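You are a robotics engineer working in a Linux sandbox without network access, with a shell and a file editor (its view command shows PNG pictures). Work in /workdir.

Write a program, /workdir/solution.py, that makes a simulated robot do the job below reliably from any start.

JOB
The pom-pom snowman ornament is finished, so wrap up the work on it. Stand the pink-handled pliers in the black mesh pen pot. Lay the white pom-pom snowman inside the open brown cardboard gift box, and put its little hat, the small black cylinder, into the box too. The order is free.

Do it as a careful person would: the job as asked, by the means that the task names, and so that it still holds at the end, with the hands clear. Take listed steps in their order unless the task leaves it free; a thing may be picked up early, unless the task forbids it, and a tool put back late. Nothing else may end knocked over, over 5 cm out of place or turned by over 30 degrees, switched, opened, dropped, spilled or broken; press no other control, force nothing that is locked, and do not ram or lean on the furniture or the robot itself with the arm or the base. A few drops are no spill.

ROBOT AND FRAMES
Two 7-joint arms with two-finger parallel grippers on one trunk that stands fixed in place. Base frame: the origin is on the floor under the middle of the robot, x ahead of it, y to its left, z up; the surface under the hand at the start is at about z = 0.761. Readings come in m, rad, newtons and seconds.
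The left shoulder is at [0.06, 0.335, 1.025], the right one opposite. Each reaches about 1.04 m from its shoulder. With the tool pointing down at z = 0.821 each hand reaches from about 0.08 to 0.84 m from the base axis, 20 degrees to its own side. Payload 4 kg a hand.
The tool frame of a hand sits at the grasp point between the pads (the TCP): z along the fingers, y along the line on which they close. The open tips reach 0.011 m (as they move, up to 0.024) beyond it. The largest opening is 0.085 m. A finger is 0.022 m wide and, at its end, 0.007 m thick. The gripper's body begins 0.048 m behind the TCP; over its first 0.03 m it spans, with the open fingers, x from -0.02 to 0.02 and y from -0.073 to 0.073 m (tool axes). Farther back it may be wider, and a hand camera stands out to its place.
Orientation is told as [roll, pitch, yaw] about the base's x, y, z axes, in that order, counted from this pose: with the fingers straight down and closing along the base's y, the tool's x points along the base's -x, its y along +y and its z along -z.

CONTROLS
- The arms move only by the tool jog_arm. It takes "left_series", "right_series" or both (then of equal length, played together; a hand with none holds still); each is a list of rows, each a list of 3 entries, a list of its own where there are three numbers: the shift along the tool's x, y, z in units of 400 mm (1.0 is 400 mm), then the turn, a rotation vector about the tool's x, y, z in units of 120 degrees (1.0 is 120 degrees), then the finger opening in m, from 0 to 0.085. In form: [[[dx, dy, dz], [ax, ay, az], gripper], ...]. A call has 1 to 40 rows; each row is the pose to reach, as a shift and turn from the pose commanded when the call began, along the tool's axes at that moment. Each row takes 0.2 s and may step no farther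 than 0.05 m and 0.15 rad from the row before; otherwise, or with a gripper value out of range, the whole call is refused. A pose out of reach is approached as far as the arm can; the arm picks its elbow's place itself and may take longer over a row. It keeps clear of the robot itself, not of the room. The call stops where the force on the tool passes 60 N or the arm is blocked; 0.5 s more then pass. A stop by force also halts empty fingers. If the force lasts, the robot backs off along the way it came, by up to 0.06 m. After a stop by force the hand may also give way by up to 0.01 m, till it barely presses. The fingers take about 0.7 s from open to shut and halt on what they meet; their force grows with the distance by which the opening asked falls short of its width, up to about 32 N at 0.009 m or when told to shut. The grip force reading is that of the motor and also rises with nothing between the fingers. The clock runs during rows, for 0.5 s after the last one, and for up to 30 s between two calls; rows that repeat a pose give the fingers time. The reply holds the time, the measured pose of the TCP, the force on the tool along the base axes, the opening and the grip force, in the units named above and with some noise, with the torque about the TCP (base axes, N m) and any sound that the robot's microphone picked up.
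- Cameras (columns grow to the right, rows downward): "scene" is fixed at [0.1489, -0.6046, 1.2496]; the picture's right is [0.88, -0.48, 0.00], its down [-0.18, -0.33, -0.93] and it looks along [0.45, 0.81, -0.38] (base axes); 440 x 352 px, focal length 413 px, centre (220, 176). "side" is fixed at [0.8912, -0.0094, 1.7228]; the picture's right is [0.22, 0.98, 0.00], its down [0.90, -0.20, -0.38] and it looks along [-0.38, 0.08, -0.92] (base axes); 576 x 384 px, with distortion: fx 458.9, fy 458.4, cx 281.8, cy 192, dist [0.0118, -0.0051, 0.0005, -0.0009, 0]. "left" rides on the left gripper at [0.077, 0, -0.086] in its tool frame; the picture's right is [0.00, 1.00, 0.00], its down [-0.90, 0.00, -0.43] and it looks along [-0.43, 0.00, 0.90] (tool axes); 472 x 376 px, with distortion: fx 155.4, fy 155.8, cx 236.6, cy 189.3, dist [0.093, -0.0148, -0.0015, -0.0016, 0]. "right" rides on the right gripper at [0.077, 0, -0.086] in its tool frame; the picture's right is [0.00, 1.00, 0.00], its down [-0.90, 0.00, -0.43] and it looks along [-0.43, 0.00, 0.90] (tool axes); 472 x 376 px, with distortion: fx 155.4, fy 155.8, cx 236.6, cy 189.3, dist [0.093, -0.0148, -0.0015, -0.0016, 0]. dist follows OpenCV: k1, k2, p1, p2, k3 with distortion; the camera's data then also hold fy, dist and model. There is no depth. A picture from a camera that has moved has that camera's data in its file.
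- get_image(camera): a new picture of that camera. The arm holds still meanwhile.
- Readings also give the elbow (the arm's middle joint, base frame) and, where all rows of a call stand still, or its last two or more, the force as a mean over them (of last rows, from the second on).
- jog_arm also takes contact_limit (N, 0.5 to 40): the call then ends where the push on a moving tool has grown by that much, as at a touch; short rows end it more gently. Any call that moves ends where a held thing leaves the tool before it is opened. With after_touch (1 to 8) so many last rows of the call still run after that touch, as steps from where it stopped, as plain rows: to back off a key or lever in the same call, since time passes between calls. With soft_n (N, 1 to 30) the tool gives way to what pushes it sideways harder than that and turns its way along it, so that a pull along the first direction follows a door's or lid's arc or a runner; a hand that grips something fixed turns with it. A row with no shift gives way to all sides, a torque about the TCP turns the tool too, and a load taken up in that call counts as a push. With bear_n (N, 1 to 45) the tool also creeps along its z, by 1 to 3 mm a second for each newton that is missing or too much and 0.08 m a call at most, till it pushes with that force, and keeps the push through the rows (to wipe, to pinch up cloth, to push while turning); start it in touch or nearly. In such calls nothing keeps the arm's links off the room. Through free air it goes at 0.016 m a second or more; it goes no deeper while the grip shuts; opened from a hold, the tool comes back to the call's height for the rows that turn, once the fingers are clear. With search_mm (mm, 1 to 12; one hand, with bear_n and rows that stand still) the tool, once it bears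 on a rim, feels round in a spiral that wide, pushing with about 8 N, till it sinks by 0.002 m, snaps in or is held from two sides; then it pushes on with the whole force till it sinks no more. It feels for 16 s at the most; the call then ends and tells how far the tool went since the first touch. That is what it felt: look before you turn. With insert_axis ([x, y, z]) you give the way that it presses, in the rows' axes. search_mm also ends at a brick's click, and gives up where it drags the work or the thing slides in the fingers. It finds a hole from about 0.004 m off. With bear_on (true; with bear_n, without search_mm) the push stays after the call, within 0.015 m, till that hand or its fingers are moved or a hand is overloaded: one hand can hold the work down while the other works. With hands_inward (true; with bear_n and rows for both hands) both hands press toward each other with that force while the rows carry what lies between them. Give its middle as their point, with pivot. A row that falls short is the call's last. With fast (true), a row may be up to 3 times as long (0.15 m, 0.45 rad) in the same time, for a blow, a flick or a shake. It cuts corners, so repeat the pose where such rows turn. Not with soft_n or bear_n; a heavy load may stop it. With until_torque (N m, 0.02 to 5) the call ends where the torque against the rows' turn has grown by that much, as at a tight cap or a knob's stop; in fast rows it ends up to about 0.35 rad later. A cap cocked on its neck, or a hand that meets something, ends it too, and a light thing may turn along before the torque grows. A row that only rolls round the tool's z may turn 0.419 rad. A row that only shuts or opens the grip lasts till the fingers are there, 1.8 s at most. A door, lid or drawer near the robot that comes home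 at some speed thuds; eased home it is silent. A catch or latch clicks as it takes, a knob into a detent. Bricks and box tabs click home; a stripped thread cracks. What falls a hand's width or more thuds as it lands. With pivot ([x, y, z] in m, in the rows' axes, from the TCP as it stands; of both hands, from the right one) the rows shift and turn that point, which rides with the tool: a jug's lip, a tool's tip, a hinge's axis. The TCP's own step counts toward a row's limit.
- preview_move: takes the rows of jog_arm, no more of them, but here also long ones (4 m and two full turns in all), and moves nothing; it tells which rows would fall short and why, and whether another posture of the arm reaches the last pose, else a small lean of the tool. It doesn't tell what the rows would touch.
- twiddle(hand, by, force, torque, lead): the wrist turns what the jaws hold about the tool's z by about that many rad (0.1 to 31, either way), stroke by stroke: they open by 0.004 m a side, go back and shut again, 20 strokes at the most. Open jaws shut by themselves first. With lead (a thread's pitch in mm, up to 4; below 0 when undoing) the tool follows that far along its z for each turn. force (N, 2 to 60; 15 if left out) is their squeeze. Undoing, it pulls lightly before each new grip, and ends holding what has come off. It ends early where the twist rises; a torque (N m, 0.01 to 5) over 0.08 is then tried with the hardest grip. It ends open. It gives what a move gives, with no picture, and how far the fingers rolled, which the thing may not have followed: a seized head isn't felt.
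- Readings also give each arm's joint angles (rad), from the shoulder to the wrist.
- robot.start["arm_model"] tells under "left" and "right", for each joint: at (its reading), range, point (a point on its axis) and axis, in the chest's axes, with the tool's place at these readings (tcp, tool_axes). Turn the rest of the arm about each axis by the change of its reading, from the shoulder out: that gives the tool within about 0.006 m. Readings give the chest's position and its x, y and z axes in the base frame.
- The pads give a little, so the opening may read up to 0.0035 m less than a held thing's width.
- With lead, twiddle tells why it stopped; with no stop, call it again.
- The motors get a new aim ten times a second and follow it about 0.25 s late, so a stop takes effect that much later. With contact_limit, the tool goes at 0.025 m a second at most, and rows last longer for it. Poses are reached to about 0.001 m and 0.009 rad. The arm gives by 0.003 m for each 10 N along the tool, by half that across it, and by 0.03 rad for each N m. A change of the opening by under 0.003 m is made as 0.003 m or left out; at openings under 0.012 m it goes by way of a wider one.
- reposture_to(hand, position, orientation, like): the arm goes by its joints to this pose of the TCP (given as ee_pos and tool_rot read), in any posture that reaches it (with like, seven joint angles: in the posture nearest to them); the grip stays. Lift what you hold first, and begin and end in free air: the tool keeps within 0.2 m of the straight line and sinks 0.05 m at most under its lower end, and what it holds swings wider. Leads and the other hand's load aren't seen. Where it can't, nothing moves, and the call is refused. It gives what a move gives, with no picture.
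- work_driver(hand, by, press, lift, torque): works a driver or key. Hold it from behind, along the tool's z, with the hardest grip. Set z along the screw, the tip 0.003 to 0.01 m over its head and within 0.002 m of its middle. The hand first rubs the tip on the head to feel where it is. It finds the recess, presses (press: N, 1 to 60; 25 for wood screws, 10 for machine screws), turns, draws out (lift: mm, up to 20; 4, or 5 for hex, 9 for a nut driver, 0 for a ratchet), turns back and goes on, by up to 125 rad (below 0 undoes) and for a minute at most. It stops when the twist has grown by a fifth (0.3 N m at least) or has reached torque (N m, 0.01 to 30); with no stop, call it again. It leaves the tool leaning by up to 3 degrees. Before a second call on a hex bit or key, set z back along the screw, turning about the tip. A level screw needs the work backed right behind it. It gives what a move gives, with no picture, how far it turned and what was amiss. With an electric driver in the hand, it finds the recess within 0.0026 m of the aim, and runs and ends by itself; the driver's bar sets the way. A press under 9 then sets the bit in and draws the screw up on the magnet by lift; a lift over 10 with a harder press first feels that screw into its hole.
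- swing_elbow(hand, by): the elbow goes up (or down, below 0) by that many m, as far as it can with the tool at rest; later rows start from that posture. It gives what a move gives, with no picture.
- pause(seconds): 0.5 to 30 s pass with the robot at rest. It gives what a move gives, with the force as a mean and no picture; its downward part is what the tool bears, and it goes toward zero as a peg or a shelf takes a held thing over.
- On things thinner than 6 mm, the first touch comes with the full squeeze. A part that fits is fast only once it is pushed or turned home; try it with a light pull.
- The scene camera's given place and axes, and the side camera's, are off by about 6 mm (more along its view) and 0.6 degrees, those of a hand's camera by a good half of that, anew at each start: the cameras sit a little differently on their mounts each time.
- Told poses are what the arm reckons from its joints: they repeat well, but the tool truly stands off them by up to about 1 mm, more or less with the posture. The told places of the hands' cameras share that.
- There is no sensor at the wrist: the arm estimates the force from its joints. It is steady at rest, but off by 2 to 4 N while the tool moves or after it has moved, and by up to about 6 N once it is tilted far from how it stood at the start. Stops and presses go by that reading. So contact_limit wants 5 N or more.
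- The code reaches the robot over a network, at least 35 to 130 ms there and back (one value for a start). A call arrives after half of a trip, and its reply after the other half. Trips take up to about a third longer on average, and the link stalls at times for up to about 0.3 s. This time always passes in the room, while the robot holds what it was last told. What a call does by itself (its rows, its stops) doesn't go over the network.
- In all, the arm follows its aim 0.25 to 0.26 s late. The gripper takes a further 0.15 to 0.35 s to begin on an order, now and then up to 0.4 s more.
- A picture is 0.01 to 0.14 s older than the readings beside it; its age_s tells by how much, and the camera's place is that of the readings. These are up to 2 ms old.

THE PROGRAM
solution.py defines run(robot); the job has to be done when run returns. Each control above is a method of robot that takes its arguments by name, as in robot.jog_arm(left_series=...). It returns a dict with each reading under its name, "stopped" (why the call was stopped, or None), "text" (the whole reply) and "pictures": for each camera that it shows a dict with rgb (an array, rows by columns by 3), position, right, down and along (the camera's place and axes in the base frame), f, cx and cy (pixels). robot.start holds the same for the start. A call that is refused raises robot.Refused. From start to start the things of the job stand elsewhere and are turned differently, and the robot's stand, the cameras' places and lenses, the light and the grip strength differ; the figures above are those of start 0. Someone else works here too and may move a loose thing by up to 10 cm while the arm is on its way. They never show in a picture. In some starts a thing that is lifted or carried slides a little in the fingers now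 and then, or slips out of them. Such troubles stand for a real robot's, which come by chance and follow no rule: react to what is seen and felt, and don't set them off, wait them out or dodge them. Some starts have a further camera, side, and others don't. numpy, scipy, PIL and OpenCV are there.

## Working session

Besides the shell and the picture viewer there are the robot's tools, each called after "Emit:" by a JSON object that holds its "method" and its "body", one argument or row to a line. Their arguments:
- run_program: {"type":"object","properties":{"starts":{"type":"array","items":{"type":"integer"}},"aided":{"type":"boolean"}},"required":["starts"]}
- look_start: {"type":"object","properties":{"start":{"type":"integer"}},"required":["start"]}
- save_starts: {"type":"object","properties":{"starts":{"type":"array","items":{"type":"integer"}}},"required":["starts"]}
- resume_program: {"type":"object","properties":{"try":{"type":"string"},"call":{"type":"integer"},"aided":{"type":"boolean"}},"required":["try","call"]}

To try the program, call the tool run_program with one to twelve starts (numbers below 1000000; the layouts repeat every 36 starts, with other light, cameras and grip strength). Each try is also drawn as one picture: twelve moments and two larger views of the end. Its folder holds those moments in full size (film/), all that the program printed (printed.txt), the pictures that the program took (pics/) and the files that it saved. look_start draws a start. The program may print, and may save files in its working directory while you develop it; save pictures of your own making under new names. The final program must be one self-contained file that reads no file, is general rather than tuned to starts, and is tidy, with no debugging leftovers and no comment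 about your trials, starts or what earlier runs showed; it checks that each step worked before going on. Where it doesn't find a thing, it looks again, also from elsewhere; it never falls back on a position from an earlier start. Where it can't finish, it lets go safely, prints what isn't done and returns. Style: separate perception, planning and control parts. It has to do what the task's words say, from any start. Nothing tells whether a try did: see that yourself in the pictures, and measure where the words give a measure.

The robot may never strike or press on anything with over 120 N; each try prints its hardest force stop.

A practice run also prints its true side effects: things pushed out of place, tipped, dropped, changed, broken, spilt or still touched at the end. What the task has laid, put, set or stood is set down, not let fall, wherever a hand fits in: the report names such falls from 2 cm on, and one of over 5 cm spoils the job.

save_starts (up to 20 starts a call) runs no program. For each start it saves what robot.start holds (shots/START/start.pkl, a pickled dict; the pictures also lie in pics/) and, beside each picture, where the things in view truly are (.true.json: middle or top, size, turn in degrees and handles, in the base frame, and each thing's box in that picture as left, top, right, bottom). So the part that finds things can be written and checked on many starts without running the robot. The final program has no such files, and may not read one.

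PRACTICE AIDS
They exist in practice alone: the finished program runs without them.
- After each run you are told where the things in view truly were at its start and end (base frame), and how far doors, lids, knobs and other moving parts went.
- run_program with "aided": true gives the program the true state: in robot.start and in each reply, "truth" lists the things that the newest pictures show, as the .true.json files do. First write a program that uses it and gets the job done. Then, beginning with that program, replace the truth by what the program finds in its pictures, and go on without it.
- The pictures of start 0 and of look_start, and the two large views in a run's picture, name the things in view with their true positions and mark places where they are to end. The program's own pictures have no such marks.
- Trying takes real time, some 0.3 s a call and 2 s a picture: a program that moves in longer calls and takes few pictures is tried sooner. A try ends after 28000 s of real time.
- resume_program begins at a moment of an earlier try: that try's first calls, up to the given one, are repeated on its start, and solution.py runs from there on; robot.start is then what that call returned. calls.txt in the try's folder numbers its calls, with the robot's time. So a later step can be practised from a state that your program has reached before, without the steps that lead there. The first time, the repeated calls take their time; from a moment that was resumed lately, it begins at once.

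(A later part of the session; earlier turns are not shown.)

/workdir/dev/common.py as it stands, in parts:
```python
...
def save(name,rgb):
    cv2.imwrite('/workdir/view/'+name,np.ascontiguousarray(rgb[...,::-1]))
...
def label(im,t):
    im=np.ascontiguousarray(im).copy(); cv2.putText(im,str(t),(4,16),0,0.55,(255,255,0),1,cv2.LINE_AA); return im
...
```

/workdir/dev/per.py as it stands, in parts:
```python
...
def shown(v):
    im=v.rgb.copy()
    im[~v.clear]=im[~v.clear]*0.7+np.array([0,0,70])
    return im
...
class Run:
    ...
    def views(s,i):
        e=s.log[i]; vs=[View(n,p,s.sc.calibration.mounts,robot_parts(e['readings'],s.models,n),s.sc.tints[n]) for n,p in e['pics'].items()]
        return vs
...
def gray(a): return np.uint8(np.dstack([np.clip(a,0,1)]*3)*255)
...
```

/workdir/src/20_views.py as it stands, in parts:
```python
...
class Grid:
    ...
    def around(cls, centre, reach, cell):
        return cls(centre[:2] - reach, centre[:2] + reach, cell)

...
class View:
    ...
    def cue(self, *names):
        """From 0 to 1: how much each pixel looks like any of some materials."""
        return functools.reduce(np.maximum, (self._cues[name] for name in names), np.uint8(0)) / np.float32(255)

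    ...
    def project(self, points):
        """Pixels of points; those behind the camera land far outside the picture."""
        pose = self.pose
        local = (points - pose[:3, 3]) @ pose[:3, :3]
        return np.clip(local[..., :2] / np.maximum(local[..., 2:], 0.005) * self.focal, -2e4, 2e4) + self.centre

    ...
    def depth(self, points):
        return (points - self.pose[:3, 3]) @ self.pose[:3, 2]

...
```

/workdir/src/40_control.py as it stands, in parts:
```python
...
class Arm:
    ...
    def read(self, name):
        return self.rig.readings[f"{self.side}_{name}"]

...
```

```bash
cd /workdir && cat src/23_scene.py src/22_fit.py
```

```text
def standing_poses(pot):
    """Ways in which the pliers can stand in the pot, jaws down."""
    toward, slant, spin = combinations(np.arange(0, 360, 30), (12, 26), (-30, 0, 30)).T * DEG
    tips = pot[:3, 3] + POT_FLOOR * UP - 0.11 * (slant - 12 * DEG)[:, None] * level(toward)
    return frame(tips, yaw_pitch_roll(toward, np.pi / 2 + slant, spin))


def is_inside(name, pose, container):
    """Whether a thing in this pose is where the job wants it."""
    local = np.linalg.inv(container) @ pose
    if name == "pliers":
        waist = carry(local, [-0.09, 0, 0])
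        return np.hypot(*waist[:2]) < POT_RADIUS and waist[2] < POT_HEIGHT + 0.015 and local[2, 0] < -0.7
    centres = carry(local, BALL_CENTRES if name == "snowman" else np.zeros((1, 3)))
    return bool((np.abs(centres) < BOX_SIZE * [0.5, 0.5, 0.9]).all())


@dataclass
class Load:
    """The thing in a hand."""
    name: str
    side: str
    in_hand: np.ndarray     # its pose in the tool frame
    astray: bool = False    # whether the hand's camera last showed that it is not there


class Scene:
    """All that has been seen so far, and where the things of the job are believed to be."""

    MEMORY = 16         # views that a search draws on
    MOVED = 0.008       # a smaller shift is put down to the cameras
    ON_TABLE, ON_TOP = (0.0,), (0.012, 0.030, 0.050, 0.070)     # heights at which things are looked for

    def __init__(self, cameras, models):
        self.models, self.calibration = models, Calibration(cameras)
        self.tints = {name: [] for name in cameras}
        self.views, self.poses, self.load = [], {}, None
        self.kinds = dict(KINDS)                # the form that each thing is in
        self.since = dict.fromkeys(KINDS, 0)    # first view taken after each thing last moved
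        self.last_places = {}

    def add(self, pictures, readings):
        """Takes in pictures of one moment; gives their views."""
        views = [View(name, picture, self.calibration.mounts, robot_parts(readings, self.models, name),
                      self.tints[name]) for name, picture in pictures.items()]
        if self.load:
            self._follow_load(views, tool_pose(readings, self.load.side))
        self.calibration.learn(views)
        self.views += views
        return views

    def _follow_load(self, views, tool):
        """Sees how the load sits between the pads, then blanks it out of the views."""
        load, kind = self.load, KINDS[self.load.name]
        for view in (view for view in views if view.name == load.side):
            expected = tool @ load.in_hand
            pose = fit(kind, views, expected, BETWEEN_PADS, tool, stiffness=1.0)
            load.astray = Patch(view, kind, pose).belies(pose)
            if displacement(kind, expected, pose) > self.MOVED and agreement(kind, views, pose) > kind.enough:
                load.in_hand = np.linalg.inv(tool) @ pose
        for view in views:
            parts = [carry(tool @ load.in_hand, part) for parts in kind.layers.values() for part in parts]
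            view.clear &= cv2.dilate(view.mask(parts), disc(5)) == 0

    def forget(self, name, keep=0):
        """A thing has moved; only the last few views may still show it."""
        if name in self.poses:
            self.last_places[name] = carry(self.poses.pop(name), KINDS[name].middle)
        self.since[name], self.kinds[name] = len(self.views) - keep, KINDS[name]

    def take(self, name, side, in_hand):
        self.forget(name)
        self.load = Load(name, side, in_hand)

    def part_with(self, tool):
        """The load has left the hand."""
        self.forget(self.load.name)
        self.last_places[self.load.name], self.load = tool[:3, 3], None

    def _best_views(self, name, pose):
        return best_views(self.views[self.since[name]:], carry(pose, KINDS[name].middle), 8, 0.04)

    def is_stowed(self, name):
        container = CONTAINERS.get(name)
        return (name in self.poses and container in self.poses
                and is_inside(name, self.poses[name], self.poses[container]))

    def _is_other_thing(self, name, pose, views):
        """Whether a find is better explained by something else that looks alike."""
        if name not in LOOKALIKES:
            return False
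        middle = carry(pose, KINDS[name].middle)
        if "pot" in self.poses and np.linalg.norm((middle - self.poses["pot"][:3, 3])[:2]) < POT_RADIUS + 0.005:
            return True
        if "pliers" in self.poses and np.linalg.norm(middle - carry(self.poses["pliers"], [-0.008, 0, 0])) < 0.015:
            return True
        other = LOOKALIKES[name]
        rival = fit(other, views, frame([*middle[:2], TABLE_Z + other.rest]))
        return (np.linalg.norm((rival[:3, 3] - middle)[:2]) < other.points[:, 0].max()
                and evidence(other, views, rival) > evidence(KINDS[name], views, pose))

    def _settle(self, name):
        """Sharpens a find; it lies flat on the table unless views from several sides clearly speak against that."""
        views = self._best_views(name, self.poses[name])
        kind, pose = fit_form(FORMS[name], self.kinds[name], views, self.poses[name])
        if name in CONTAINERS and len(distinct(views, 0.10)) >= 3:
            flat = fit(kind, views, frame([*pose[:2, 3], TABLE_Z + kind.rest], turn(heading(pose[:3, 0]) * UP)))
            loose = fit(kind, views, pose, LOOSE if name == "pliers" else RISE)
            loose = raised(loose, max(TABLE_Z - lowest(loose, kind.points), 0))
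            rise = np.max(carry(loose, kind.points)[:, 2] - carry(flat, kind.points)[:, 2])
            flat_evidence, loose_evidence = evidence(kind, views, flat), evidence(kind, views, loose)
            pose = loose if rise > 0.007 and loose_evidence - flat_evidence > 0.1 * abs(loose_evidence) else flat
        self.kinds[name], self.poses[name] = kind, pose

    def _find_in_box(self, name, views):
        kind, box = IN_BOX[name], self.poses["box"]
        views = [view.through(carry(box, BOX_OPENING)) for view in best_views(views, box[:3, 3], 6, 0.04)]
        if not views:
            return None
        poses = [fit(kind, views, guess) for guess in guesses(kind, views, box[2, 3] + BOX_FLOOR, 2)]
        pose = max(poses, key=lambda pose: evidence(kind, views, pose))
        return pose if agreement(kind, views, pose) > kind.enough and is_inside(name, pose, box) else None

    def _find_in_pot(self, name, views):
        kind, pot = STANDING_PLIERS, self.poses["pot"]
        views, poses = best_views(views, pot[:3, 3] + POT_HEIGHT * UP, 6, 0.04), standing_poses(pot)
        if not views:
            return None
        patches = [Patch(view, kind, pose) for view in views for pose in poses[::24]]
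        pose = max(poses, key=lambda pose: sum(patch.score(pose) for patch in patches))
        pose = fit(kind, views, pose, LOOSE, stiffness=0.1)
        return pose if agreement(kind, views, pose) > kind.enough and is_inside(name, pose, pot) else None

    def _find_at(self, name, views, rises):
        """The best find at some heights over the table, as form and pose; an unlikely one needs more witnesses."""
        on_table, last_place = rises == self.ON_TABLE, self.last_places.get(name)
        anchor = self.poses["box"][:3, 3] if last_place is None and "box" in self.poses else last_place
        free = SLIDE if on_table else RISE if name == "hat" else LOOSE
        best, best_merit = None, KINDS[name].enough
        for form, rise in itertools.product(FORMS[name][::4], rises):
            for guess in guesses(form, views, TABLE_Z + rise, 5 if on_table and form is KINDS[name] else 2):
                near = best_views(views, carry(guess, form.middle), 10, 0.04)
                if not near or agreement(form, near, guess) < 0.3 * form.enough:
                    continue
                kind, pose = fit_form(FORMS[name], form, near, guess, free)
                distance = 0 if anchor is None else np.linalg.norm((carry(pose, kind.middle) - anchor)[:2])
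                likely = name == "box" or last_place is not None and distance < 0.18
                merit = agreement(kind, near, pose) - 0.6 * max(distance - 0.35, 0)
                if (merit > best_merit and witnesses(kind, near, pose) >= (3 if not on_table else 1 if likely else 2)
                        and not self._is_other_thing(name, pose, near)):
                    best, best_merit = (kind, pose), merit
        return best

    def search(self, name):
        """Looks for a thing in the views taken since it last moved; tells whether it was found."""
        views, container = self.views[self.since[name]:], CONTAINERS.get(name)
        if not views:
            return False
        if container in self.poses:
            pose = self._find_in_box(name, views) if container == "box" else self._find_in_pot(name, views)
            if pose is not None:
                self.poses[name] = pose
                return True
        views = views[-self.MEMORY:]
        find = self._find_at(name, views, self.ON_TABLE)
        if find is None and container and len(distinct(views, 0.10)) >= 3:
            find = self._find_at(name, views, self.ON_TOP)
        if find is not None:
            self.kinds[name], self.poses[name] = find
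            self._settle(name)
        return find is not None

    def examine(self, name):
        """Goes over a find again once it has been seen from close by; tells whether it stands."""
        self._settle(name)
        if self._is_other_thing(name, self.poses[name], self._best_views(name, self.poses[name])):
            del self.poses[name]
        return name in self.poses

    def sight(self, name, views):
        """The largest share of a thing's place that any of the views shows in some detail."""
        pose = self.poses[name]
        patches = [Patch(view, self.kinds[name], pose) for view in views]
        return max(patch.judge(pose)[0] * (patch.scale > 250) for patch in patches)

    def confirm(self, name, views):
        """Whether new views show a thing where it was; if so, they sharpen its pose."""
        kind, before = self.kinds[name], self.poses[name]
        merit, now = agreement(kind, views, before), fit(kind, views, before)
        if merit < 0.4 * kind.enough or (displacement(kind, before, now) > self.MOVED
                                         and agreement(kind, views, now) > merit + 0.15):
            return False
        self.poses[name] = fit(kind, self._best_views(name, before), before)
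        return True

    def review(self, views):
        """Checks the known things against new views; gives the names of those that are no longer in place."""
        moved = []
        for name in [name for name in self.poses if not self.is_stowed(name)]:
            if self.sight(name, views) < 0.45 or self.confirm(name, views):
                continue
            contents = [thing for thing in CONTAINERS if CONTAINERS[thing] == name and self.is_stowed(thing)]
            for thing in [name] + contents:
                self.forget(thing, keep=len(views))
            self.search(name)
            moved.append(name)
        return moved

    def heights(self, grid, without):
        """How high things stand over each cell (0 where nothing does), where thin clutter lies, and bare paper."""
        views = best_views(self.views, np.r_[grid.xy.mean(axis=(0, 1)), TABLE_Z], 12, 0.12)
        heights, known = np.zeros(grid.shape, np.float32), np.zeros(grid.shape, np.uint8)
        for name, pose in self.poses.items():
            kind = self.kinds[name]
            known |= footprint(grid, carry(pose, np.r_[PLIERS_HEAD, PLIERS_JAWS] if name == "pliers" else kind.points))
            for part in [] if name in without else kind.solid:
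                stamp(heights, grid, carry(pose, part))

        def hull(cue, rise, least, thickness=0.0):
            filled = np.uint8(consensus(views, cue, grid.plane(TABLE_Z + rise)) > least)
            return cv2.morphologyEx(filled, cv2.MORPH_OPEN, disc(thickness / 2 / grid.cell))

        def widened(cells, distance):
            return cv2.dilate(cells, disc(distance / grid.cell))

        for rise in np.arange(0.024, 0.11, 0.012):
            np.maximum(heights, hull("red", rise, 0.7, 0.006) * (TABLE_Z + rise + 0.006), out=heights)
        yarn = hull("fluffy", YARN_RADIUS, 0.4, 0.05) & (widened(known, 0.004) == 0)
        yarn = cv2.morphologyEx(yarn, cv2.MORPH_OPEN, disc(0.025 / grid.cell))
        np.maximum(heights, widened(yarn, 0.006) * (TABLE_Z + 2 * YARN_RADIUS), out=heights)
        beyond_table = widened(hull("clutter", 0.0, 0.5, 0.10), 0.02)
        box_shadow = hull("brown", 0.006, 0.3) & widened(known, 0.04)
        open_table = (widened(known | box_shadow, 0.005) | beyond_table) == 0
        lumps = hull("clutter", 0.010, 0.75, 0.016) & open_table
        np.maximum(heights, lumps * (TABLE_Z + 0.018), out=heights)
        return heights, hull("clutter", 0.003, 0.35) & open_table, hull("bare", 0.0, 0.6)


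def footprint(grid, points):
    cells = (points[:, 1::-1] - grid.low[::-1]) / grid.cell
    mask = np.zeros(grid.shape, np.uint8)
    return cv2.fillConvexPoly(mask, cv2.convexHull(np.int32(np.rint(cells))), 1)


def stamp(heights, grid, part):
    """Raises a height map to the top of a convex part."""
    levels = np.linspace(part[:, 2].mean(), part[:, 2].max(), 6)
    for low, high in zip(np.r_[0, levels[1:]], levels[1:]):
        np.maximum(heights, footprint(grid, part[part[:, 2] >= low]) * np.float32(high), out=heights)




@dataclass
class Kind:
    """What a thing looks like: convex parts in its own frame, by colour cue; the first cue is the main one."""
    layers: dict
    solid: list         # convex parts that a hand has to keep clear of
    rest: float         # height of its frame over what it lies on
    headings: np.ndarray
    covers: tuple       # cues of what may stand in front of it
    enough: float       # the least agreement at which it counts as found
    badge: float = 0.4  # how much of the agreement hangs on the second cue
    spread: float = 0.0 # the angle by which the pliers stand open

    @property
    def points(self):
        return np.concatenate(self.solid)

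    @property
    def middle(self):
        return (self.points.min(axis=0) + self.points.max(axis=0)) / 2


def handle_parts(spread):
    lines = [(np.c_[HANDLE_LINE * [1, side], np.zeros(len(HANDLE_LINE))] - PLIERS_PIVOT) @ turn(side * spread / 2 * UP)
             + PLIERS_PIVOT for side in (1, -1)]
    bead = sphere(HANDLE_RADIUS, 30)
    return [np.r_[a + bead, b + bead] for line in lines for a, b in zip(line, line[1:])]


def pliers_kind(spread):
    handles = handle_parts(spread)
    return Kind({"pink": handles, "black": [PLIERS_JAWS]}, handles + [PLIERS_HEAD, PLIERS_JAWS],
                HANDLE_RADIUS, np.arange(0, 360, 10) * DEG, ("brown", "red"), 0.50, spread=spread)


def rim_parts():
    rings = np.stack([circle(radius, z, 16) for radius in (POT_RADIUS - 0.003, POT_RADIUS)
                      for z in (POT_HEIGHT - 0.005, POT_HEIGHT)], axis=1)
    return list(np.concatenate([rings, np.roll(rings, 1, axis=0)], axis=1))


def wall_parts():
    (x, y), heights = BOX_SIZE[:2] / 2, (0, BOX_SIZE[2])
    return [wall for side in (1, -1) for wall in (cuboid((side * x, side * (x - BOX_WALL)), (-y, y), heights),
                                                  cuboid((-x, x), (side * y, side * (y - BOX_WALL)), heights))]


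def ball_parts(fluff):
    return [centre + sphere(radius + fluff) for centre, radius in zip(BALL_CENTRES, BALL_RADII)]


HAT_PART = cylinder(HAT_RADIUS, -HAT_HEIGHT / 2, HAT_HEIGHT / 2)
POT_BASE = cylinder(POT_RADIUS, 0, POT_FLOOR)
PLIERS_HEAD = cuboid((-0.047, -0.015), (-0.010, 0.010), (-0.005, 0.005))
PLIERS_JAWS = np.r_[PLIERS_HEAD[4:], cuboid((0,), (-0.003, 0.003), (-0.003, 0.003))]
FLAT_DISC = cylinder(0.019, 0, 0.002)
YARN_RADIUS = 0.046
YARN_BALL = sphere(YARN_RADIUS)
ROUND = np.zeros(1)
KINDS = {
    "box": Kind({"brown": [np.concatenate(wall_parts())]}, wall_parts(),
                0.0, np.arange(0, 180, 15) * DEG, ("fluffy", "red", "black", "pink"), 0.60),
    "pot": Kind({"dark": [POT_BASE], "wire": rim_parts()}, [POT_BASE] + rim_parts(),
                0.0, ROUND, ("brown", "red", "pink"), 0.34, badge=0.8),
    "pliers": pliers_kind(0.0),
    "snowman": Kind({"fluffy": ball_parts(FLUFF), "orange": [NOSE + sphere(0.004, 30)]}, ball_parts(0),
                    BALL_RADII[0], np.arange(0, 360, 20) * DEG, ("gaudy", "glare"), 0.36, badge=0.3),
    "hat": Kind({"black": [HAT_PART]}, [HAT_PART], HAT_HEIGHT / 2, ROUND, ("brown", "red", "pink"), 0.50),
}
FORMS = {name: [kind] for name, kind in KINDS.items()}
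FORMS["pliers"] += [pliers_kind(spread) for spread in np.arange(4, 39, 4) * DEG]
LOOKALIKES = {
    "hat": Kind({"black": [FLAT_DISC]}, [FLAT_DISC], 0.0, ROUND, KINDS["hat"].covers, 0.45),
    "snowman": Kind({"fluffy": [YARN_BALL]}, [YARN_BALL], YARN_RADIUS, ROUND, KINDS["snowman"].covers, 0.30),
}
UPPER_HANDLES = [part for part in handle_parts(0.0) if part[:, 0].mean() < -0.09]
STANDING_PLIERS = Kind({"pink": UPPER_HANDLES}, UPPER_HANDLES, 0.0, KINDS["pliers"].headings, ("red",), 0.40)
IN_BOX = {
    "hat": replace(KINDS["hat"], covers=()),
    "snowman": replace(KINDS["snowman"], layers={"pale": ball_parts(FLUFF)}, covers=(), enough=0.45),
}
BOX_OPENING = cuboid(*np.outer(BOX_SIZE[:2] / 2 - BOX_WALL, (-1, 1)), BOX_SIZE[2:])
CONTAINERS = {"hat": "box", "snowman": "box", "pliers": "pot"}


def silhouette(outlines, shape):
    """The share of each pixel that convex point sets cover."""
    mask = np.zeros(shape, np.uint8)
    for points in np.int32(np.rint(outlines * 16)):
        cv2.fillConvexPoly(mask, cv2.convexHull(points), 255, cv2.LINE_AA, 4)
    return mask / np.float32(255)


def uncovered(view, kind):
    """Where a view would show this kind of thing if it were there."""
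    return view.clear * (1 - view.cue(*kind.covers))


class Patch:
    """The part of a view around a thing, ready for comparing poses of that thing with it."""

    def __init__(self, view, kind, pose):
        self.view, self.badge = view, kind.badge
        self.parts = {cue: np.array(parts) for cue, parts in kind.layers.items()}
        pixels = view.project(carry(pose, kind.points))
        self.scale = view.scale(carry(pose, kind.middle))
        margin, size = 0.03 * self.scale + 3, np.array(view.shape[::-1])
        self.corner = np.clip(pixels.min(axis=0) - margin, 0, size - 2).astype(int)
        end = np.clip(pixels.max(axis=0) + margin, self.corner + 2, size).astype(int)
        window = np.s_[self.corner[1]:end[1], self.corner[0]:end[0]]
        self.clear, in_sight = np.float32(view.clear[window]), uncovered(view, kind)[window]
        found = {cue: view.cue(cue)[window] for cue in self.parts}
        self.pros = {cue: found[cue] * self.clear for cue in self.parts}
        self.cons = {cue: (1 - found[cue]) * in_sight for cue in self.parts}
        self.gains = {cue: blur(self.pros[cue] - self.cons[cue], 1.2) for cue in self.parts}

    def _outlines(self, pose, cue):
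        return self.view.project(carry(pose, self.parts[cue])) - self.corner

    def score(self, pose):
        """Pixels that speak for a pose, less those that speak against it."""
        return sum(np.vdot(silhouette(self._outlines(pose, cue), gain.shape), gain)
                   for cue, gain in self.gains.items())

    def belies(self, pose):
        """Whether a good part of the thing's place is in sight and shows little of its main colour."""
        cue = next(iter(self.parts))
        inside = silhouette(self._outlines(pose, cue), self.clear.shape)
        return np.vdot(inside, self.cons[cue] - 3 * self.pros[cue]) > 0.2 * inside.sum()

    def _nudged(self, outlines, cue):
        """Outlines shifted by the pixel or two that a camera's place may be off."""
        gain = self.gains[cue]
        scores = cv2.matchTemplate(np.pad(gain, 2), silhouette(outlines, gain.shape), cv2.TM_CCORR)
        return outlines + np.subtract(cv2.minMaxLoc(scores)[3], 2)

    def judge(self, pose):
        """How much of the thing is in sight, and how well its colours fill its outline and end there."""
        sights, contrasts = [], []
        for cue, pros in self.pros.items():
            outlines = self._nudged(self._outlines(pose, cue), cue)
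            inside = silhouette(outlines, self.clear.shape)
            core = inside * blur(inside, 1.2) ** 3
            around = cv2.dilate(inside, disc(max(2.5, 0.008 * self.scale))) - cv2.dilate(inside, disc(1))
            framed = np.mean((outlines >= 0).all(axis=-1) & (outlines < self.clear.shape[::-1]).all(axis=-1))
            seen = np.vdot(core, pros + self.cons[cue])
            sights.append(framed * seen / (core.sum() + 0.1))
            contrasts.append(np.vdot(core, pros) / (seen + 0.1) - np.vdot(around, pros) / (np.vdot(around, self.clear) + 1))
        if len(sights) == 1:
            return sights[0], contrasts[0]
        return (sights[0] * (1 - self.badge * (1 - sights[1])),
                contrasts[0] * (1 - self.badge * sights[1] * (1 - contrasts[1])))


SLIDE, RISE, LOOSE = [0, 1, 5], [0, 1, 2, 5], [0, 1, 2, 3, 4, 5]    # of three shifts and three turns
BETWEEN_PADS = [0, 2, 4]


def fit(kind, views, pose, free=SLIDE, about=None, stiffness=0.01):
    """The pose nearby at which the thing's outline suits the views best.

    It is free to shift and turn along some axes of a frame, by default upright ones at its middle.
    """
    patches = [patch for patch in (Patch(view, kind, pose) for view in views) if patch.clear.any()]
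    about = frame(carry(pose, kind.middle)) if about is None else about
    relative, reach = np.linalg.inv(about) @ pose, np.ptp(kind.points, axis=0).max() / 2
    free = [axis for axis in free if axis < 3 or len(kind.headings) > 1]

    def posed(values):
        step = np.zeros(6)
        step[free] = values
        return about @ frame(step[:3], turn(step[3:] / reach)) @ relative

    def cost(values):
        moved = posed(values)
        return stiffness * np.sum((1000 * values) ** 2) - sum(patch.score(moved) for patch in patches)

    values = np.zeros(len(free))
    for size in (0.006, 0.002):
        simplex = values + size * np.r_[np.zeros((1, len(free))), np.eye(len(free))]
        values = optimize.minimize(cost, values, method="Nelder-Mead",
                                   options=dict(initial_simplex=simplex, xatol=size / 8, fatol=np.inf)).x
    return posed(values)


def evidence(kind, views, pose):
    return sum(Patch(view, kind, pose).score(pose) for view in views)


def fit_form(forms, kind, views, pose, free=SLIDE):
    """Like fit, for a thing that has several forms; gives the form that suits best and its pose."""
    pose = fit(kind, views, pose, free)
    for _ in forms[1:]:
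        best = max(forms, key=lambda form: evidence(form, views, pose) * (1 - 0.3 * form.spread))
        if best is kind:
            break
        kind, pose = best, fit(best, views, pose, free)
    return kind, pose


def displacement(kind, before, after):
    """How far a thing's points lie apart in two poses, on average."""
    return np.linalg.norm(carry(after, kind.points) - carry(before, kind.points), axis=1).mean()


def agreement(kind, views, pose):
    """From 0 to 1: how well the views that have the thing in sight bear out this pose."""
    patches = [Patch(view, kind, pose) for view in views]
    sight, contrast = np.reshape([patch.judge(pose) for patch in patches], (-1, 2)).T
    weights = sight ** 2 * np.minimum([patch.scale / 500 for patch in patches], 1) ** 2
    return np.sum(weights * contrast) / (np.sum(weights) + 0.05)


def witnesses(kind, views, pose):
    """From how many viewpoints a thing is seen in this pose."""
    verdicts = {view: Patch(view, kind, pose).judge(pose) for view in views}
    return len(distinct([view for view, (sight, contrast) in verdicts.items()
                         if sight > 0.4 and contrast > 0.6 * kind.enough], 0.10))


def consensus(views, cue, plane, kind=None):
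    """The mean of a cue over the views that see each point of a plane, sharper views counting more."""
    total, seen = 0, 0
    for view in views:
        weight = np.minimum(view.focal[0] / np.maximum(view.depth(plane), 0.05) / 500, 1.5) ** 2
        found = view.cue(cue) * view.clear
        total = total + weight * view.sample(found, plane)
        seen = seen + weight * view.sample(np.maximum(found, uncovered(view, kind)) if kind else view.clear, plane)
    return np.float32(total / (seen + 0.2))


def guesses(kind, views, base, count):
    """The likeliest poses of a thing that lies at a height, found by its outline from above."""
    grid, half = Grid(*WORK_AREA, 0.003), 40
    poses = [frame(UP * (base + kind.rest), turn(angle * UP)) @ frame(kind.middle * [-1, -1, 0])
             for angle in kind.headings]
    scores = np.zeros((len(poses),) + grid.shape, np.float32)
    for weight, (cue, parts) in zip((1.0, 0.25), kind.layers.items()):
        found = consensus(views, cue, grid.plane(base + kind.rest + np.mean(parts, axis=(0, 1))[2]), kind)
        for score, pose in zip(scores, poses):
            inside = silhouette(carry(pose, parts)[..., 1::-1] / grid.cell + half, (2 * half + 1,) * 2)
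            around = cv2.dilate(inside, disc(4)) - cv2.dilate(inside, disc(1))
            score += weight * cv2.filter2D(found, -1, inside / inside.sum() - around / around.sum())
    results = []
    for _ in range(count):
        k, i, j = np.unravel_index(scores.argmax(), scores.shape)
        results.append(shifted(poses[k], np.r_[grid.xy[i, j], 0]))
        alike = np.abs(wrap(kind.headings - kind.headings[k])) < 60 * DEG
        scores[alike, max(i - 10, 0):i + 11, max(j - 10, 0):j + 11] = -1
    return results
```

```bash
cd /workdir && cat dev/per.py | head -120 && ls runs/015_start9/pics | head -80
```

```text
import sys,glob,time,pickle
sys.path.insert(0,'/workdir/dev')
from common import save,tile,label
import common
for f in sorted(glob.glob('/workdir/src/[0-3]*.py')): exec(compile(open(f).read(),f,'exec'))
np.set_printoptions(precision=1,suppress=True,linewidth=220)
_vi=View.__init__
def _vinit(s,name,p,*a):
    _vi(s,name,p,*a); K=np.array([[s.focal[0],0,s.centre[0]],[0,s.focal[1],s.centre[1]],[0,0,1]]); s.rgb=cv2.undistort(p['rgb'],K,np.array(p.get('dist',np.zeros(5)),float))
View.__init__=_vinit
def logs():
    return sorted(glob.glob('/workdir/runs/007_start1/log.pkl')+glob.glob('/workdir/runs/007_start18/log.pkl')+glob.glob('/workdir/runs/008*/log.pkl'))
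def load_views(path):
    L=pickle.load(open(path,'rb')); st=L['start']
    models={s:Kinematics(st,s) for s in SIDES}
    cal=Calibration(st['pictures']); mounts=cal.mounts
    views=[]; tints={n:[] for n in st['pictures']}
    for n,p in st['pictures'].items():
        v=View(n,p,mounts,robot_parts(st,models,n),tints[n]); v.tag='start'; views.append(v)
    for e in L['log']:
        v=View(e['cam'],e['pic'],mounts,robot_parts(e['readings'],models,e['cam']),tints[e['cam']]); v.tag=e['tag']; v.truth=e['truth']; views.append(v)
    return views,cal,L['log'][-1]['truth']
def shown(v):
    im=v.rgb.copy()
    im[~v.clear]=im[~v.clear]*0.7+np.array([0,0,70])
    return im
NAMES={'box':'gift box','pot':'pen pot','pliers':'cutting pliers','snowman':'pom-pom snowman','hat':'toy hat crown','yarn':'yarn ball'}
def true_pose(name,T):
    t=T[NAMES[name]]; c=np.array(t['centre']); k=KINDS[name]
    yaw=t.get('yaw',0)*DEG if name in('box','pliers') else 0
    if name=='snowman':
        yaw=(20 if abs(T['glue gun']['yaw']-48)<10 else -25)*DEG if 'glue gun' in T else 20*DEG
        c=c-0.018*level(yaw)
    if name=='pliers': c=c+0.078*level(yaw)+0.0098*level(yaw-np.pi/2)
    return frame([c[0],c[1],TABLE_Z+k.rest],turn(yaw*UP))
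def err(name,p,T):
    t=true_pose(name,T); m=[-0.12,0,0] if name=='pliers' else [0,0,0]
    d=(carry(p,m)-carry(t,m))
    if name in('pliers','snowman','box'): d=d@t[:3,:3]
    a=wrap(heading(p[:3,0])-heading(t[:3,0]))
    if name=='box': a=wrap(2*a)/2
    return np.r_[d[:2]*1e3,a/DEG]
def draw(v,name,p,im=None,col=(0,255,0),z=2):
    if im is None: im=cv2.resize(shown(v),None,fx=z,fy=z,interpolation=cv2.INTER_CUBIC)
    for part in sum(KINDS[name].layers.values(),[]):
        h=cv2.convexHull(np.float32((v.project(carry(p,part))+.5)*z-.5)); cv2.polylines(im,[np.int32(h*16)],True,col,1,cv2.LINE_AA,4)
    return im
def crop(v,name,p,size=(240,200),z=2,im=None):
    c=(v.project(carry(p,KINDS[name].middle))+.5)*z
    return cv2.getRectSubPix(draw(v,name,p,z=z) if im is None else im,size,np.clip(c,0,2000).tolist())
def load_scene(path,upto=None):
    L=pickle.load(open(path,'rb')); st=L['start']
    sc=Scene(st['pictures'],{s:Kinematics(st,s) for s in SIDES})
    for v in sc.add(st['pictures'],st): v.tag='start'
    for e in L['log']:
        if upto and not upto(e): break
        sc.add({e['cam']:e['pic']},e['readings'])[0].tag=e['tag']
    return sc,L['log'][-1]['truth'],L
def hmap(sc,grid,without):
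    h,c,b=sc.heights(grid,without)
    im=cv2.applyColorMap(np.uint8(np.clip((h-TABLE_Z)/0.11,0,1)*255),cv2.COLORMAP_TURBO)[...,::-1].copy(); im[h==0]=255; im[(c>0)&(h==0)]=90
    return im[::-1,::-1]
class Run:
    def __init__(s,name,calibrate=6):
        L=pickle.load(open(f'/workdir/runs/{name}/log.pkl','rb')); s.name=name; s.log=L['log']; s.start=L['start']
        s.models={k:Kinematics(s.start,k) for k in SIDES}; s.sc=Scene(s.log[0]['pics'],s.models)
        for e in s.log[:calibrate]: s.sc.add(e['pics'],e['readings'])
    def views(s,i):
        e=s.log[i]; vs=[View(n,p,s.sc.calibration.mounts,robot_parts(e['readings'],s.models,n),s.sc.tints[n]) for n,p in e['pics'].items()]
        return vs
    def pose(s,i,name):
        return next(e['poses'][name] for e in s.log[i::-1] if name in e['poses'])
def gray(a): return np.uint8(np.dstack([np.clip(a,0,1)]*3)*255)
def around(v,point,im,half=0.075,size=160):
    c=v.project(np.array(point)); r=half*v.scale(np.array(point)); k=size/2/r
    return cv2.warpAffine(im,np.array([[k,0,size/2-k*c[0]],[0,k,size/2-k*c[1]]]),(size,size),flags=cv2.INTER_CUBIC)
000_left.json
000_left.png
000_right.json
000_right.png
000_scene.json
000_scene.png
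000_side.json
000_side.png
005_left.json
005_left.png
008_left.json
008_left.png
009_scene.json
009_scene.png
010_side.json
010_side.png
014_right.json
014_right.png
017_right.json
017_right.png
018_scene.json
018_scene.png
019_side.json
019_side.png
022_right.json
022_right.png
024_right.json
024_right.png
026_right.json
026_right.png
030_right.json
030_right.png
034_right.json
034_right.png
036_right.json
036_right.png
037_scene.json
037_scene.png
038_side.json
038_side.png
040_right.json
040_right.png
042_right.json
042_right.png
046_right.json
046_right.png
048_right.json
048_right.png
052_right.json
052_right.png
053_scene.json
053_scene.png
054_side.json
054_side.png
058_left.json
058_left.png
061_left.json
061_left.png
063_left.json
063_left.png
067_left.json
067_left.png
069_left.json
069_left.png
070_scene.json
070_scene.png
071_side.json
071_side.png
073_left.json
073_left.png
074_scene.json
074_scene.png
075_side.json
075_side.png
079_right.json
079_right.png
083_right.json
083_right.png
085_right.json
085_right.png
```

View /workdir/runs/015_start9/film.png

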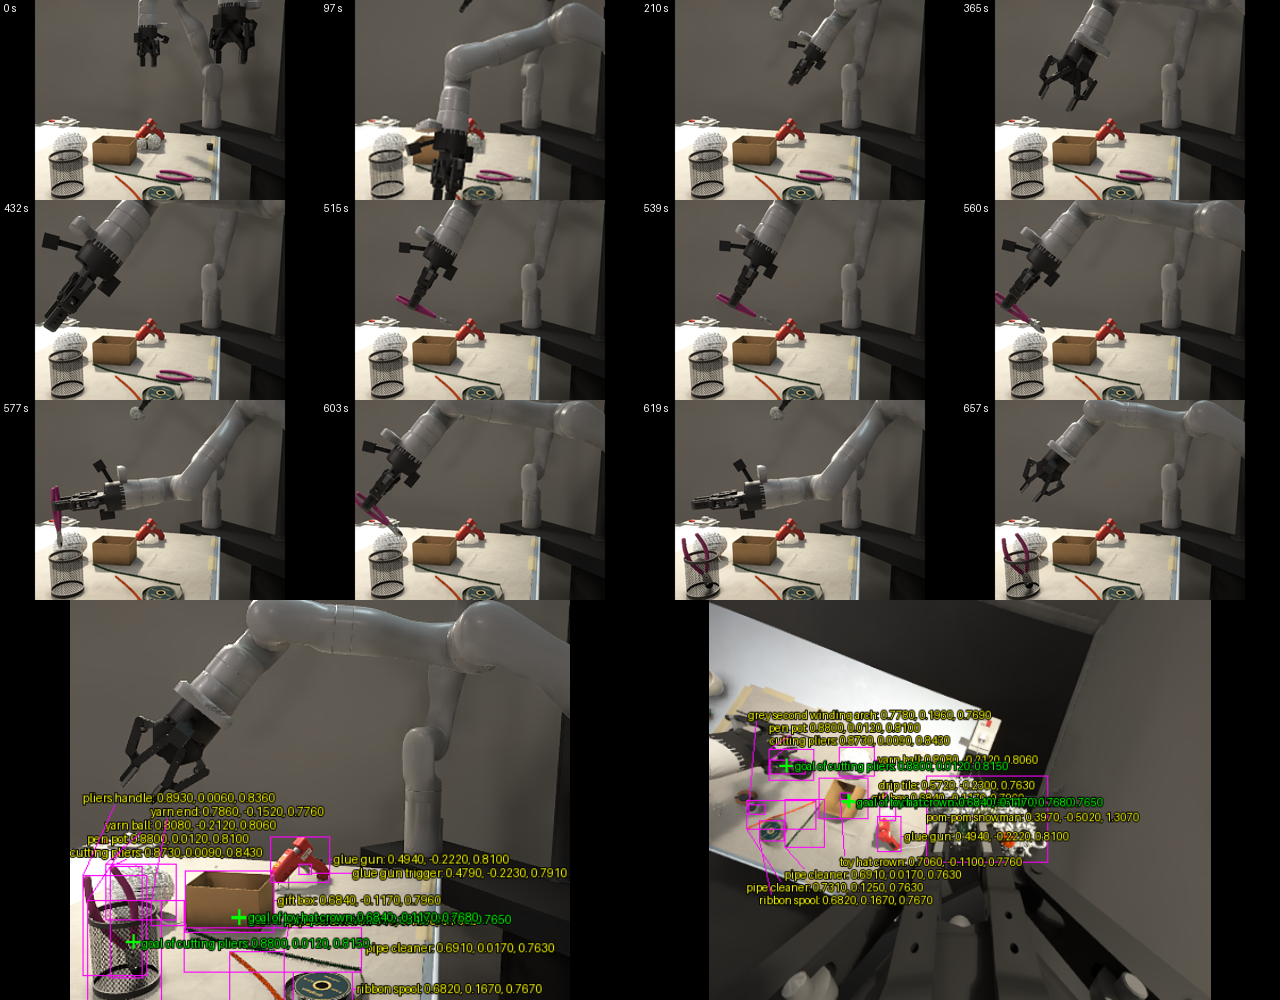

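```bash
cd /workdir && cat > /tmp/a.py <<'E'
exec(open('/workdir/dev/per.py').read())
R=Run('015_start9')
rows=[]
for pt in ([0.815,0.199,0.785],[0.536,-0.151,0.785]):
    a=[];b=[]
    for i in ([0,1,2,3,4,16,17,18] if pt[1]>0 else [0,1,2,3,4,22,23,24]):
        for v in R.views(i):
            if v.depth(np.array(pt))<0.03: continue
            c=v.project(np.array(pt))
            if not(0<c[0]<v.shape[1] and 0<c[1]<v.shape[0]): continue
            if i in (2,4) and v.name in('scene','side'): continue
            a.append(label(around(v,pt,shown(v),0.09,140),f'{i} {v.name}')); b.append(around(v,pt,gray(v.cue('fluffy')),0.09,140))
    n=11
    for l in (a,b):
        l=l[:n]+[np.zeros((140,140,3),np.uint8)]*(n-len(l[:n])); rows.append(np.hstack(l))
save('a.png',np.vstack(rows))
ims=[]
for i in (22,24,25,26,27):
    v=R.views(i)[0]; ims.append(label(v.rgb.copy(),str(i)))
ims.append(label(cv2.resize(R.views(27)[1].rgb,(472,376)),'27 scene'))
save('b.png',np.vstack([np.hstack(ims[:3]),np.hstack(ims[3:])]))
E
python /tmp/a.py; cat src/20_views.py
```

```text
# ======================================================================================
# Perception
# ======================================================================================

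def ramp(values, zero, one):
    """0 at one threshold, 1 at the other, linear between."""
    return np.clip((values - zero) / (one - zero), 0, 1).astype(np.float32)


def blur(image, sigma):
    return cv2.GaussianBlur(image, (0, 0), sigma)


def disc(radius):
    reach = int(np.ceil(radius))
    steps = np.arange(-reach, reach + 1)
    return (np.hypot(*np.meshgrid(steps, steps)) <= radius + 0.01).astype(np.uint8)


class Grid:
    """Square cells over a part of the table; rows run along x, columns along y."""

    def __init__(self, low, high, cell):
        self.low, self.cell = np.array(low[:2], float), cell
        xs, ys = (np.arange(a, b, cell) for a, b in zip(self.low, high))
        self.xy = np.stack(np.meshgrid(xs, ys, indexing="ij"), axis=-1)
        self.shape = self.xy.shape[:2]

    @classmethod
    def around(cls, centre, reach, cell):
        return cls(centre[:2] - reach, centre[:2] + reach, cell)

    def plane(self, z):
        return np.dstack([self.xy, np.full(self.shape, z)])

    def index(self, points):
        cells = np.rint((points[..., :2] - self.low) / self.cell).astype(int)
        return tuple(np.clip(cells[..., k], 0, self.shape[k] - 1) for k in (0, 1))


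class View:
    """An undistorted picture, its camera's place, and what each pixel looks like."""

    def __init__(self, name, picture, mounts, robot_parts, tints):
        self.name, self.mounts = name, mounts
        axes = np.array([picture["right"], picture["down"], picture["along"]]).T
        self.told_pose = frame(picture["position"], Rotation.from_matrix(axes).as_matrix())
        self.focal = np.array([picture["f"], picture.get("fy", picture["f"])])
        self.centre = np.array([picture["cx"], picture["cy"]]) - 0.5
        lens = np.array([[self.focal[0], 0, self.centre[0]], [0, self.focal[1], self.centre[1]], [0, 0, 1]])
        self.shape = picture["rgb"].shape[:2]
        source = cv2.initUndistortRectifyMap(lens, np.array(picture.get("dist", np.zeros(5)), float), None,
                                             lens, self.shape[::-1], cv2.CV_32FC1)
        rgb = cv2.remap(np.float32(picture["rgb"]), *source, cv2.INTER_LINEAR, None, cv2.BORDER_REPLICATE)
        framed = cv2.remap(np.ones(self.shape, np.uint8), *source, cv2.INTER_NEAREST) > 0
        margin = disc(5 if name in SIDES else 7)
        self.clear = framed & ~cv2.dilate(self.mask(robot_parts), margin).astype(bool)
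        cues = colour_cues(rgb, paper_colour(self, rgb, tints))
        self.light = np.float16(cues.pop("light"))
        self._cues = {name: np.uint8(np.rint(255 * cue)) for name, cue in cues.items()}

    def cue(self, *names):
        """From 0 to 1: how much each pixel looks like any of some materials."""
        return functools.reduce(np.maximum, (self._cues[name] for name in names), np.uint8(0)) / np.float32(255)

    def through(self, opening):
        """The same view, cut down to what shows through an opening."""
        view = copy.copy(self)
        view.clear = self.clear & (self.mask([opening]) > 0)
        return view

    @property
    def pose(self):
        return self.told_pose @ self.mounts[self.name]

    def project(self, points):
        """Pixels of points; those behind the camera land far outside the picture."""
        pose = self.pose
        local = (points - pose[:3, 3]) @ pose[:3, :3]
        return np.clip(local[..., :2] / np.maximum(local[..., 2:], 0.005) * self.focal, -2e4, 2e4) + self.centre

    def rays(self, pixels):
        """Directions of pixels in the camera's frame."""
        flat = (pixels - self.centre) / self.focal
        return np.concatenate([flat, np.ones(flat.shape[:-1] + (1,))], axis=-1)

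    def depth(self, points):
        return (points - self.pose[:3, 3]) @ self.pose[:3, 2]

    def scale(self, point):
        """Pixels to the metre at a point."""
        return self.focal[0] / max(self.depth(point), 0.05)

    def sample(self, image, points):
        """The image's values at a table of points, 0 outside the picture."""
        return cv2.remap(np.float32(image), np.float32(self.project(points)), None, cv2.INTER_LINEAR)

    def mask(self, parts):
        """The pixels covered by convex parts."""
        mask = np.zeros(self.shape, np.uint8)
        for part in parts:
            if self.depth(part).max() > 0.02:
                outline = cv2.convexHull(np.float32(self.project(part)))
                cv2.fillConvexPoly(mask, np.int32(np.rint(outline * 16)), 1, shift=4)
        return mask


def distinct(views, apart):
    """The first of the views from each viewpoint."""
    chosen = []
    for view in views:
        if all(np.linalg.norm(view.told_pose[:3, 3] - other.told_pose[:3, 3]) > apart for other in chosen):
            chosen.append(view)
    return chosen


def best_views(views, place, count, apart):
    """The views that show a place best, from viewpoints that lie apart."""
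    around = place + circle(0.04, count=8)[None]
    merits = {view: view.sample(view.clear, around).mean() * min(view.scale(place), 1000) for view in views}
    return distinct(sorted((view for view in reversed(views) if merits[view] > 0), key=merits.get, reverse=True),
                    apart)[:count]


def robot_parts(readings, models, camera):
    """Convex parts of both arms, as far as they can hide something from this camera."""
    parts = []
    for side, model in models.items():
        tool = tool_pose(readings, side)
        hand = gripper_parts(min(readings[side + "_grip_width"], FULL_OPENING))
        parts += [carry(tool, part) for part in hand + ([] if camera == side else WRIST_PARTS)]
        if camera != side:
            joints = model.chain(np.array(readings[side + "_joint angles"]))[1][1::2]
            parts += [np.r_[a + sphere(0.075, 30), b + sphere(0.075, 30)] for a, b in zip(joints, joints[1:])]
    return parts


WORK_AREA = (0.15, -0.50), (1.15, 0.95)


def paper_colour(view, rgb, tints):
    """The colour of the paper that covers the table; tints collects what this camera made of it."""
    plane = Grid((0.30, -0.30), (0.95, 0.80), 0.008).plane(TABLE_Z)
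    colours = view.sample(blur(rgb, 1.0), plane)[view.sample(view.clear, plane) > 0.99] + 1
    colours = colours[colours.max(axis=1) < 1.5 * colours.min(axis=1)]
    brightness, tint = 180.0, np.ones(3)
    if len(colours) > 50:
        colours = colours[colours.mean(axis=1) >= 0.6 * np.percentile(colours.mean(axis=1), 90)]
        brightness = np.median(colours.mean(axis=1))
        tint = np.median(colours / colours.mean(axis=1, keepdims=True), axis=0)
        if brightness * tint.max() < 240:
            tints.append(tint)
    return np.float32(brightness * (np.median(tints, axis=0) if tints else tint))


def colour_cues(rgb, paper):
    """Maps from 0 to 1 that tell how much each pixel looks like each material."""
    logs = np.log((rgb + 6) / (paper + 6))
    light = logs.mean(axis=2)
    smooth = blur(logs, 0.7)
    warm, yellow = smooth[..., 0] - smooth[..., 1], smooth[..., 1] - smooth[..., 2]
    hue = yellow / np.maximum(warm, 0.1)
    tint = blur(warm + yellow, 0.8)
    grey = ramp(np.hypot(warm, yellow), 0.40, 0.22)
    fine = blur(light, 0.6)
    speckle = np.minimum(blur(cv2.morphologyEx(fine, cv2.MORPH_TOPHAT, disc(3.5)), 2.0),
                         blur(cv2.morphologyEx(fine, cv2.MORPH_BLACKHAT, disc(3.5)), 2.0))
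    cues = dict(
        light=light,
        brown=(np.minimum(ramp(yellow, 0.08, 0.22), ramp(warm, 0.03, 0.11))
               * ramp(hue, 0.6, 0.85) * ramp(warm, 0.70, 0.55)),
        pink=ramp(warm, 0.15, 0.50) * ramp(hue, -0.15, -0.35),
        red=ramp(warm, 0.35, 0.70) * ramp(np.abs(hue), 0.40, 0.25),
        orange=ramp(warm, 0.30, 0.55) * ramp(hue, 0.25, 0.45) * ramp(light, -0.9, -0.7),
        black=ramp(light, -0.55, -1.00) * grey,
        dark=ramp(light, -0.25, -0.65) * grey,
        wire=ramp(blur(cv2.morphologyEx(light, cv2.MORPH_BLACKHAT, disc(7)), 0.8), 0.12, 0.45) * grey,
        fluffy=(ramp(tint, -0.015, -0.045) * ramp(speckle, 0.004, 0.012)
                * ramp(blur(light, 2.0), -1.1, -0.8) * grey),
        gaudy=ramp(tint, 0.05, 0.10),
        glare=ramp(blur(rgb.max(axis=2), 1.5), 225, 245),
    )
    coloured = ramp(np.hypot(warm, yellow), 0.12, 0.25)
    cues["clutter"] = np.maximum(coloured, cues["black"]) * np.where(warm > 0.1, ramp(hue, -0.3, -0.1), 1)
    cues["pale"] = 1 - np.maximum(cues["brown"], cues["black"])
    cues["bare"] = (1 - coloured) * ramp(light, -0.8, -0.5)
    return cues
```

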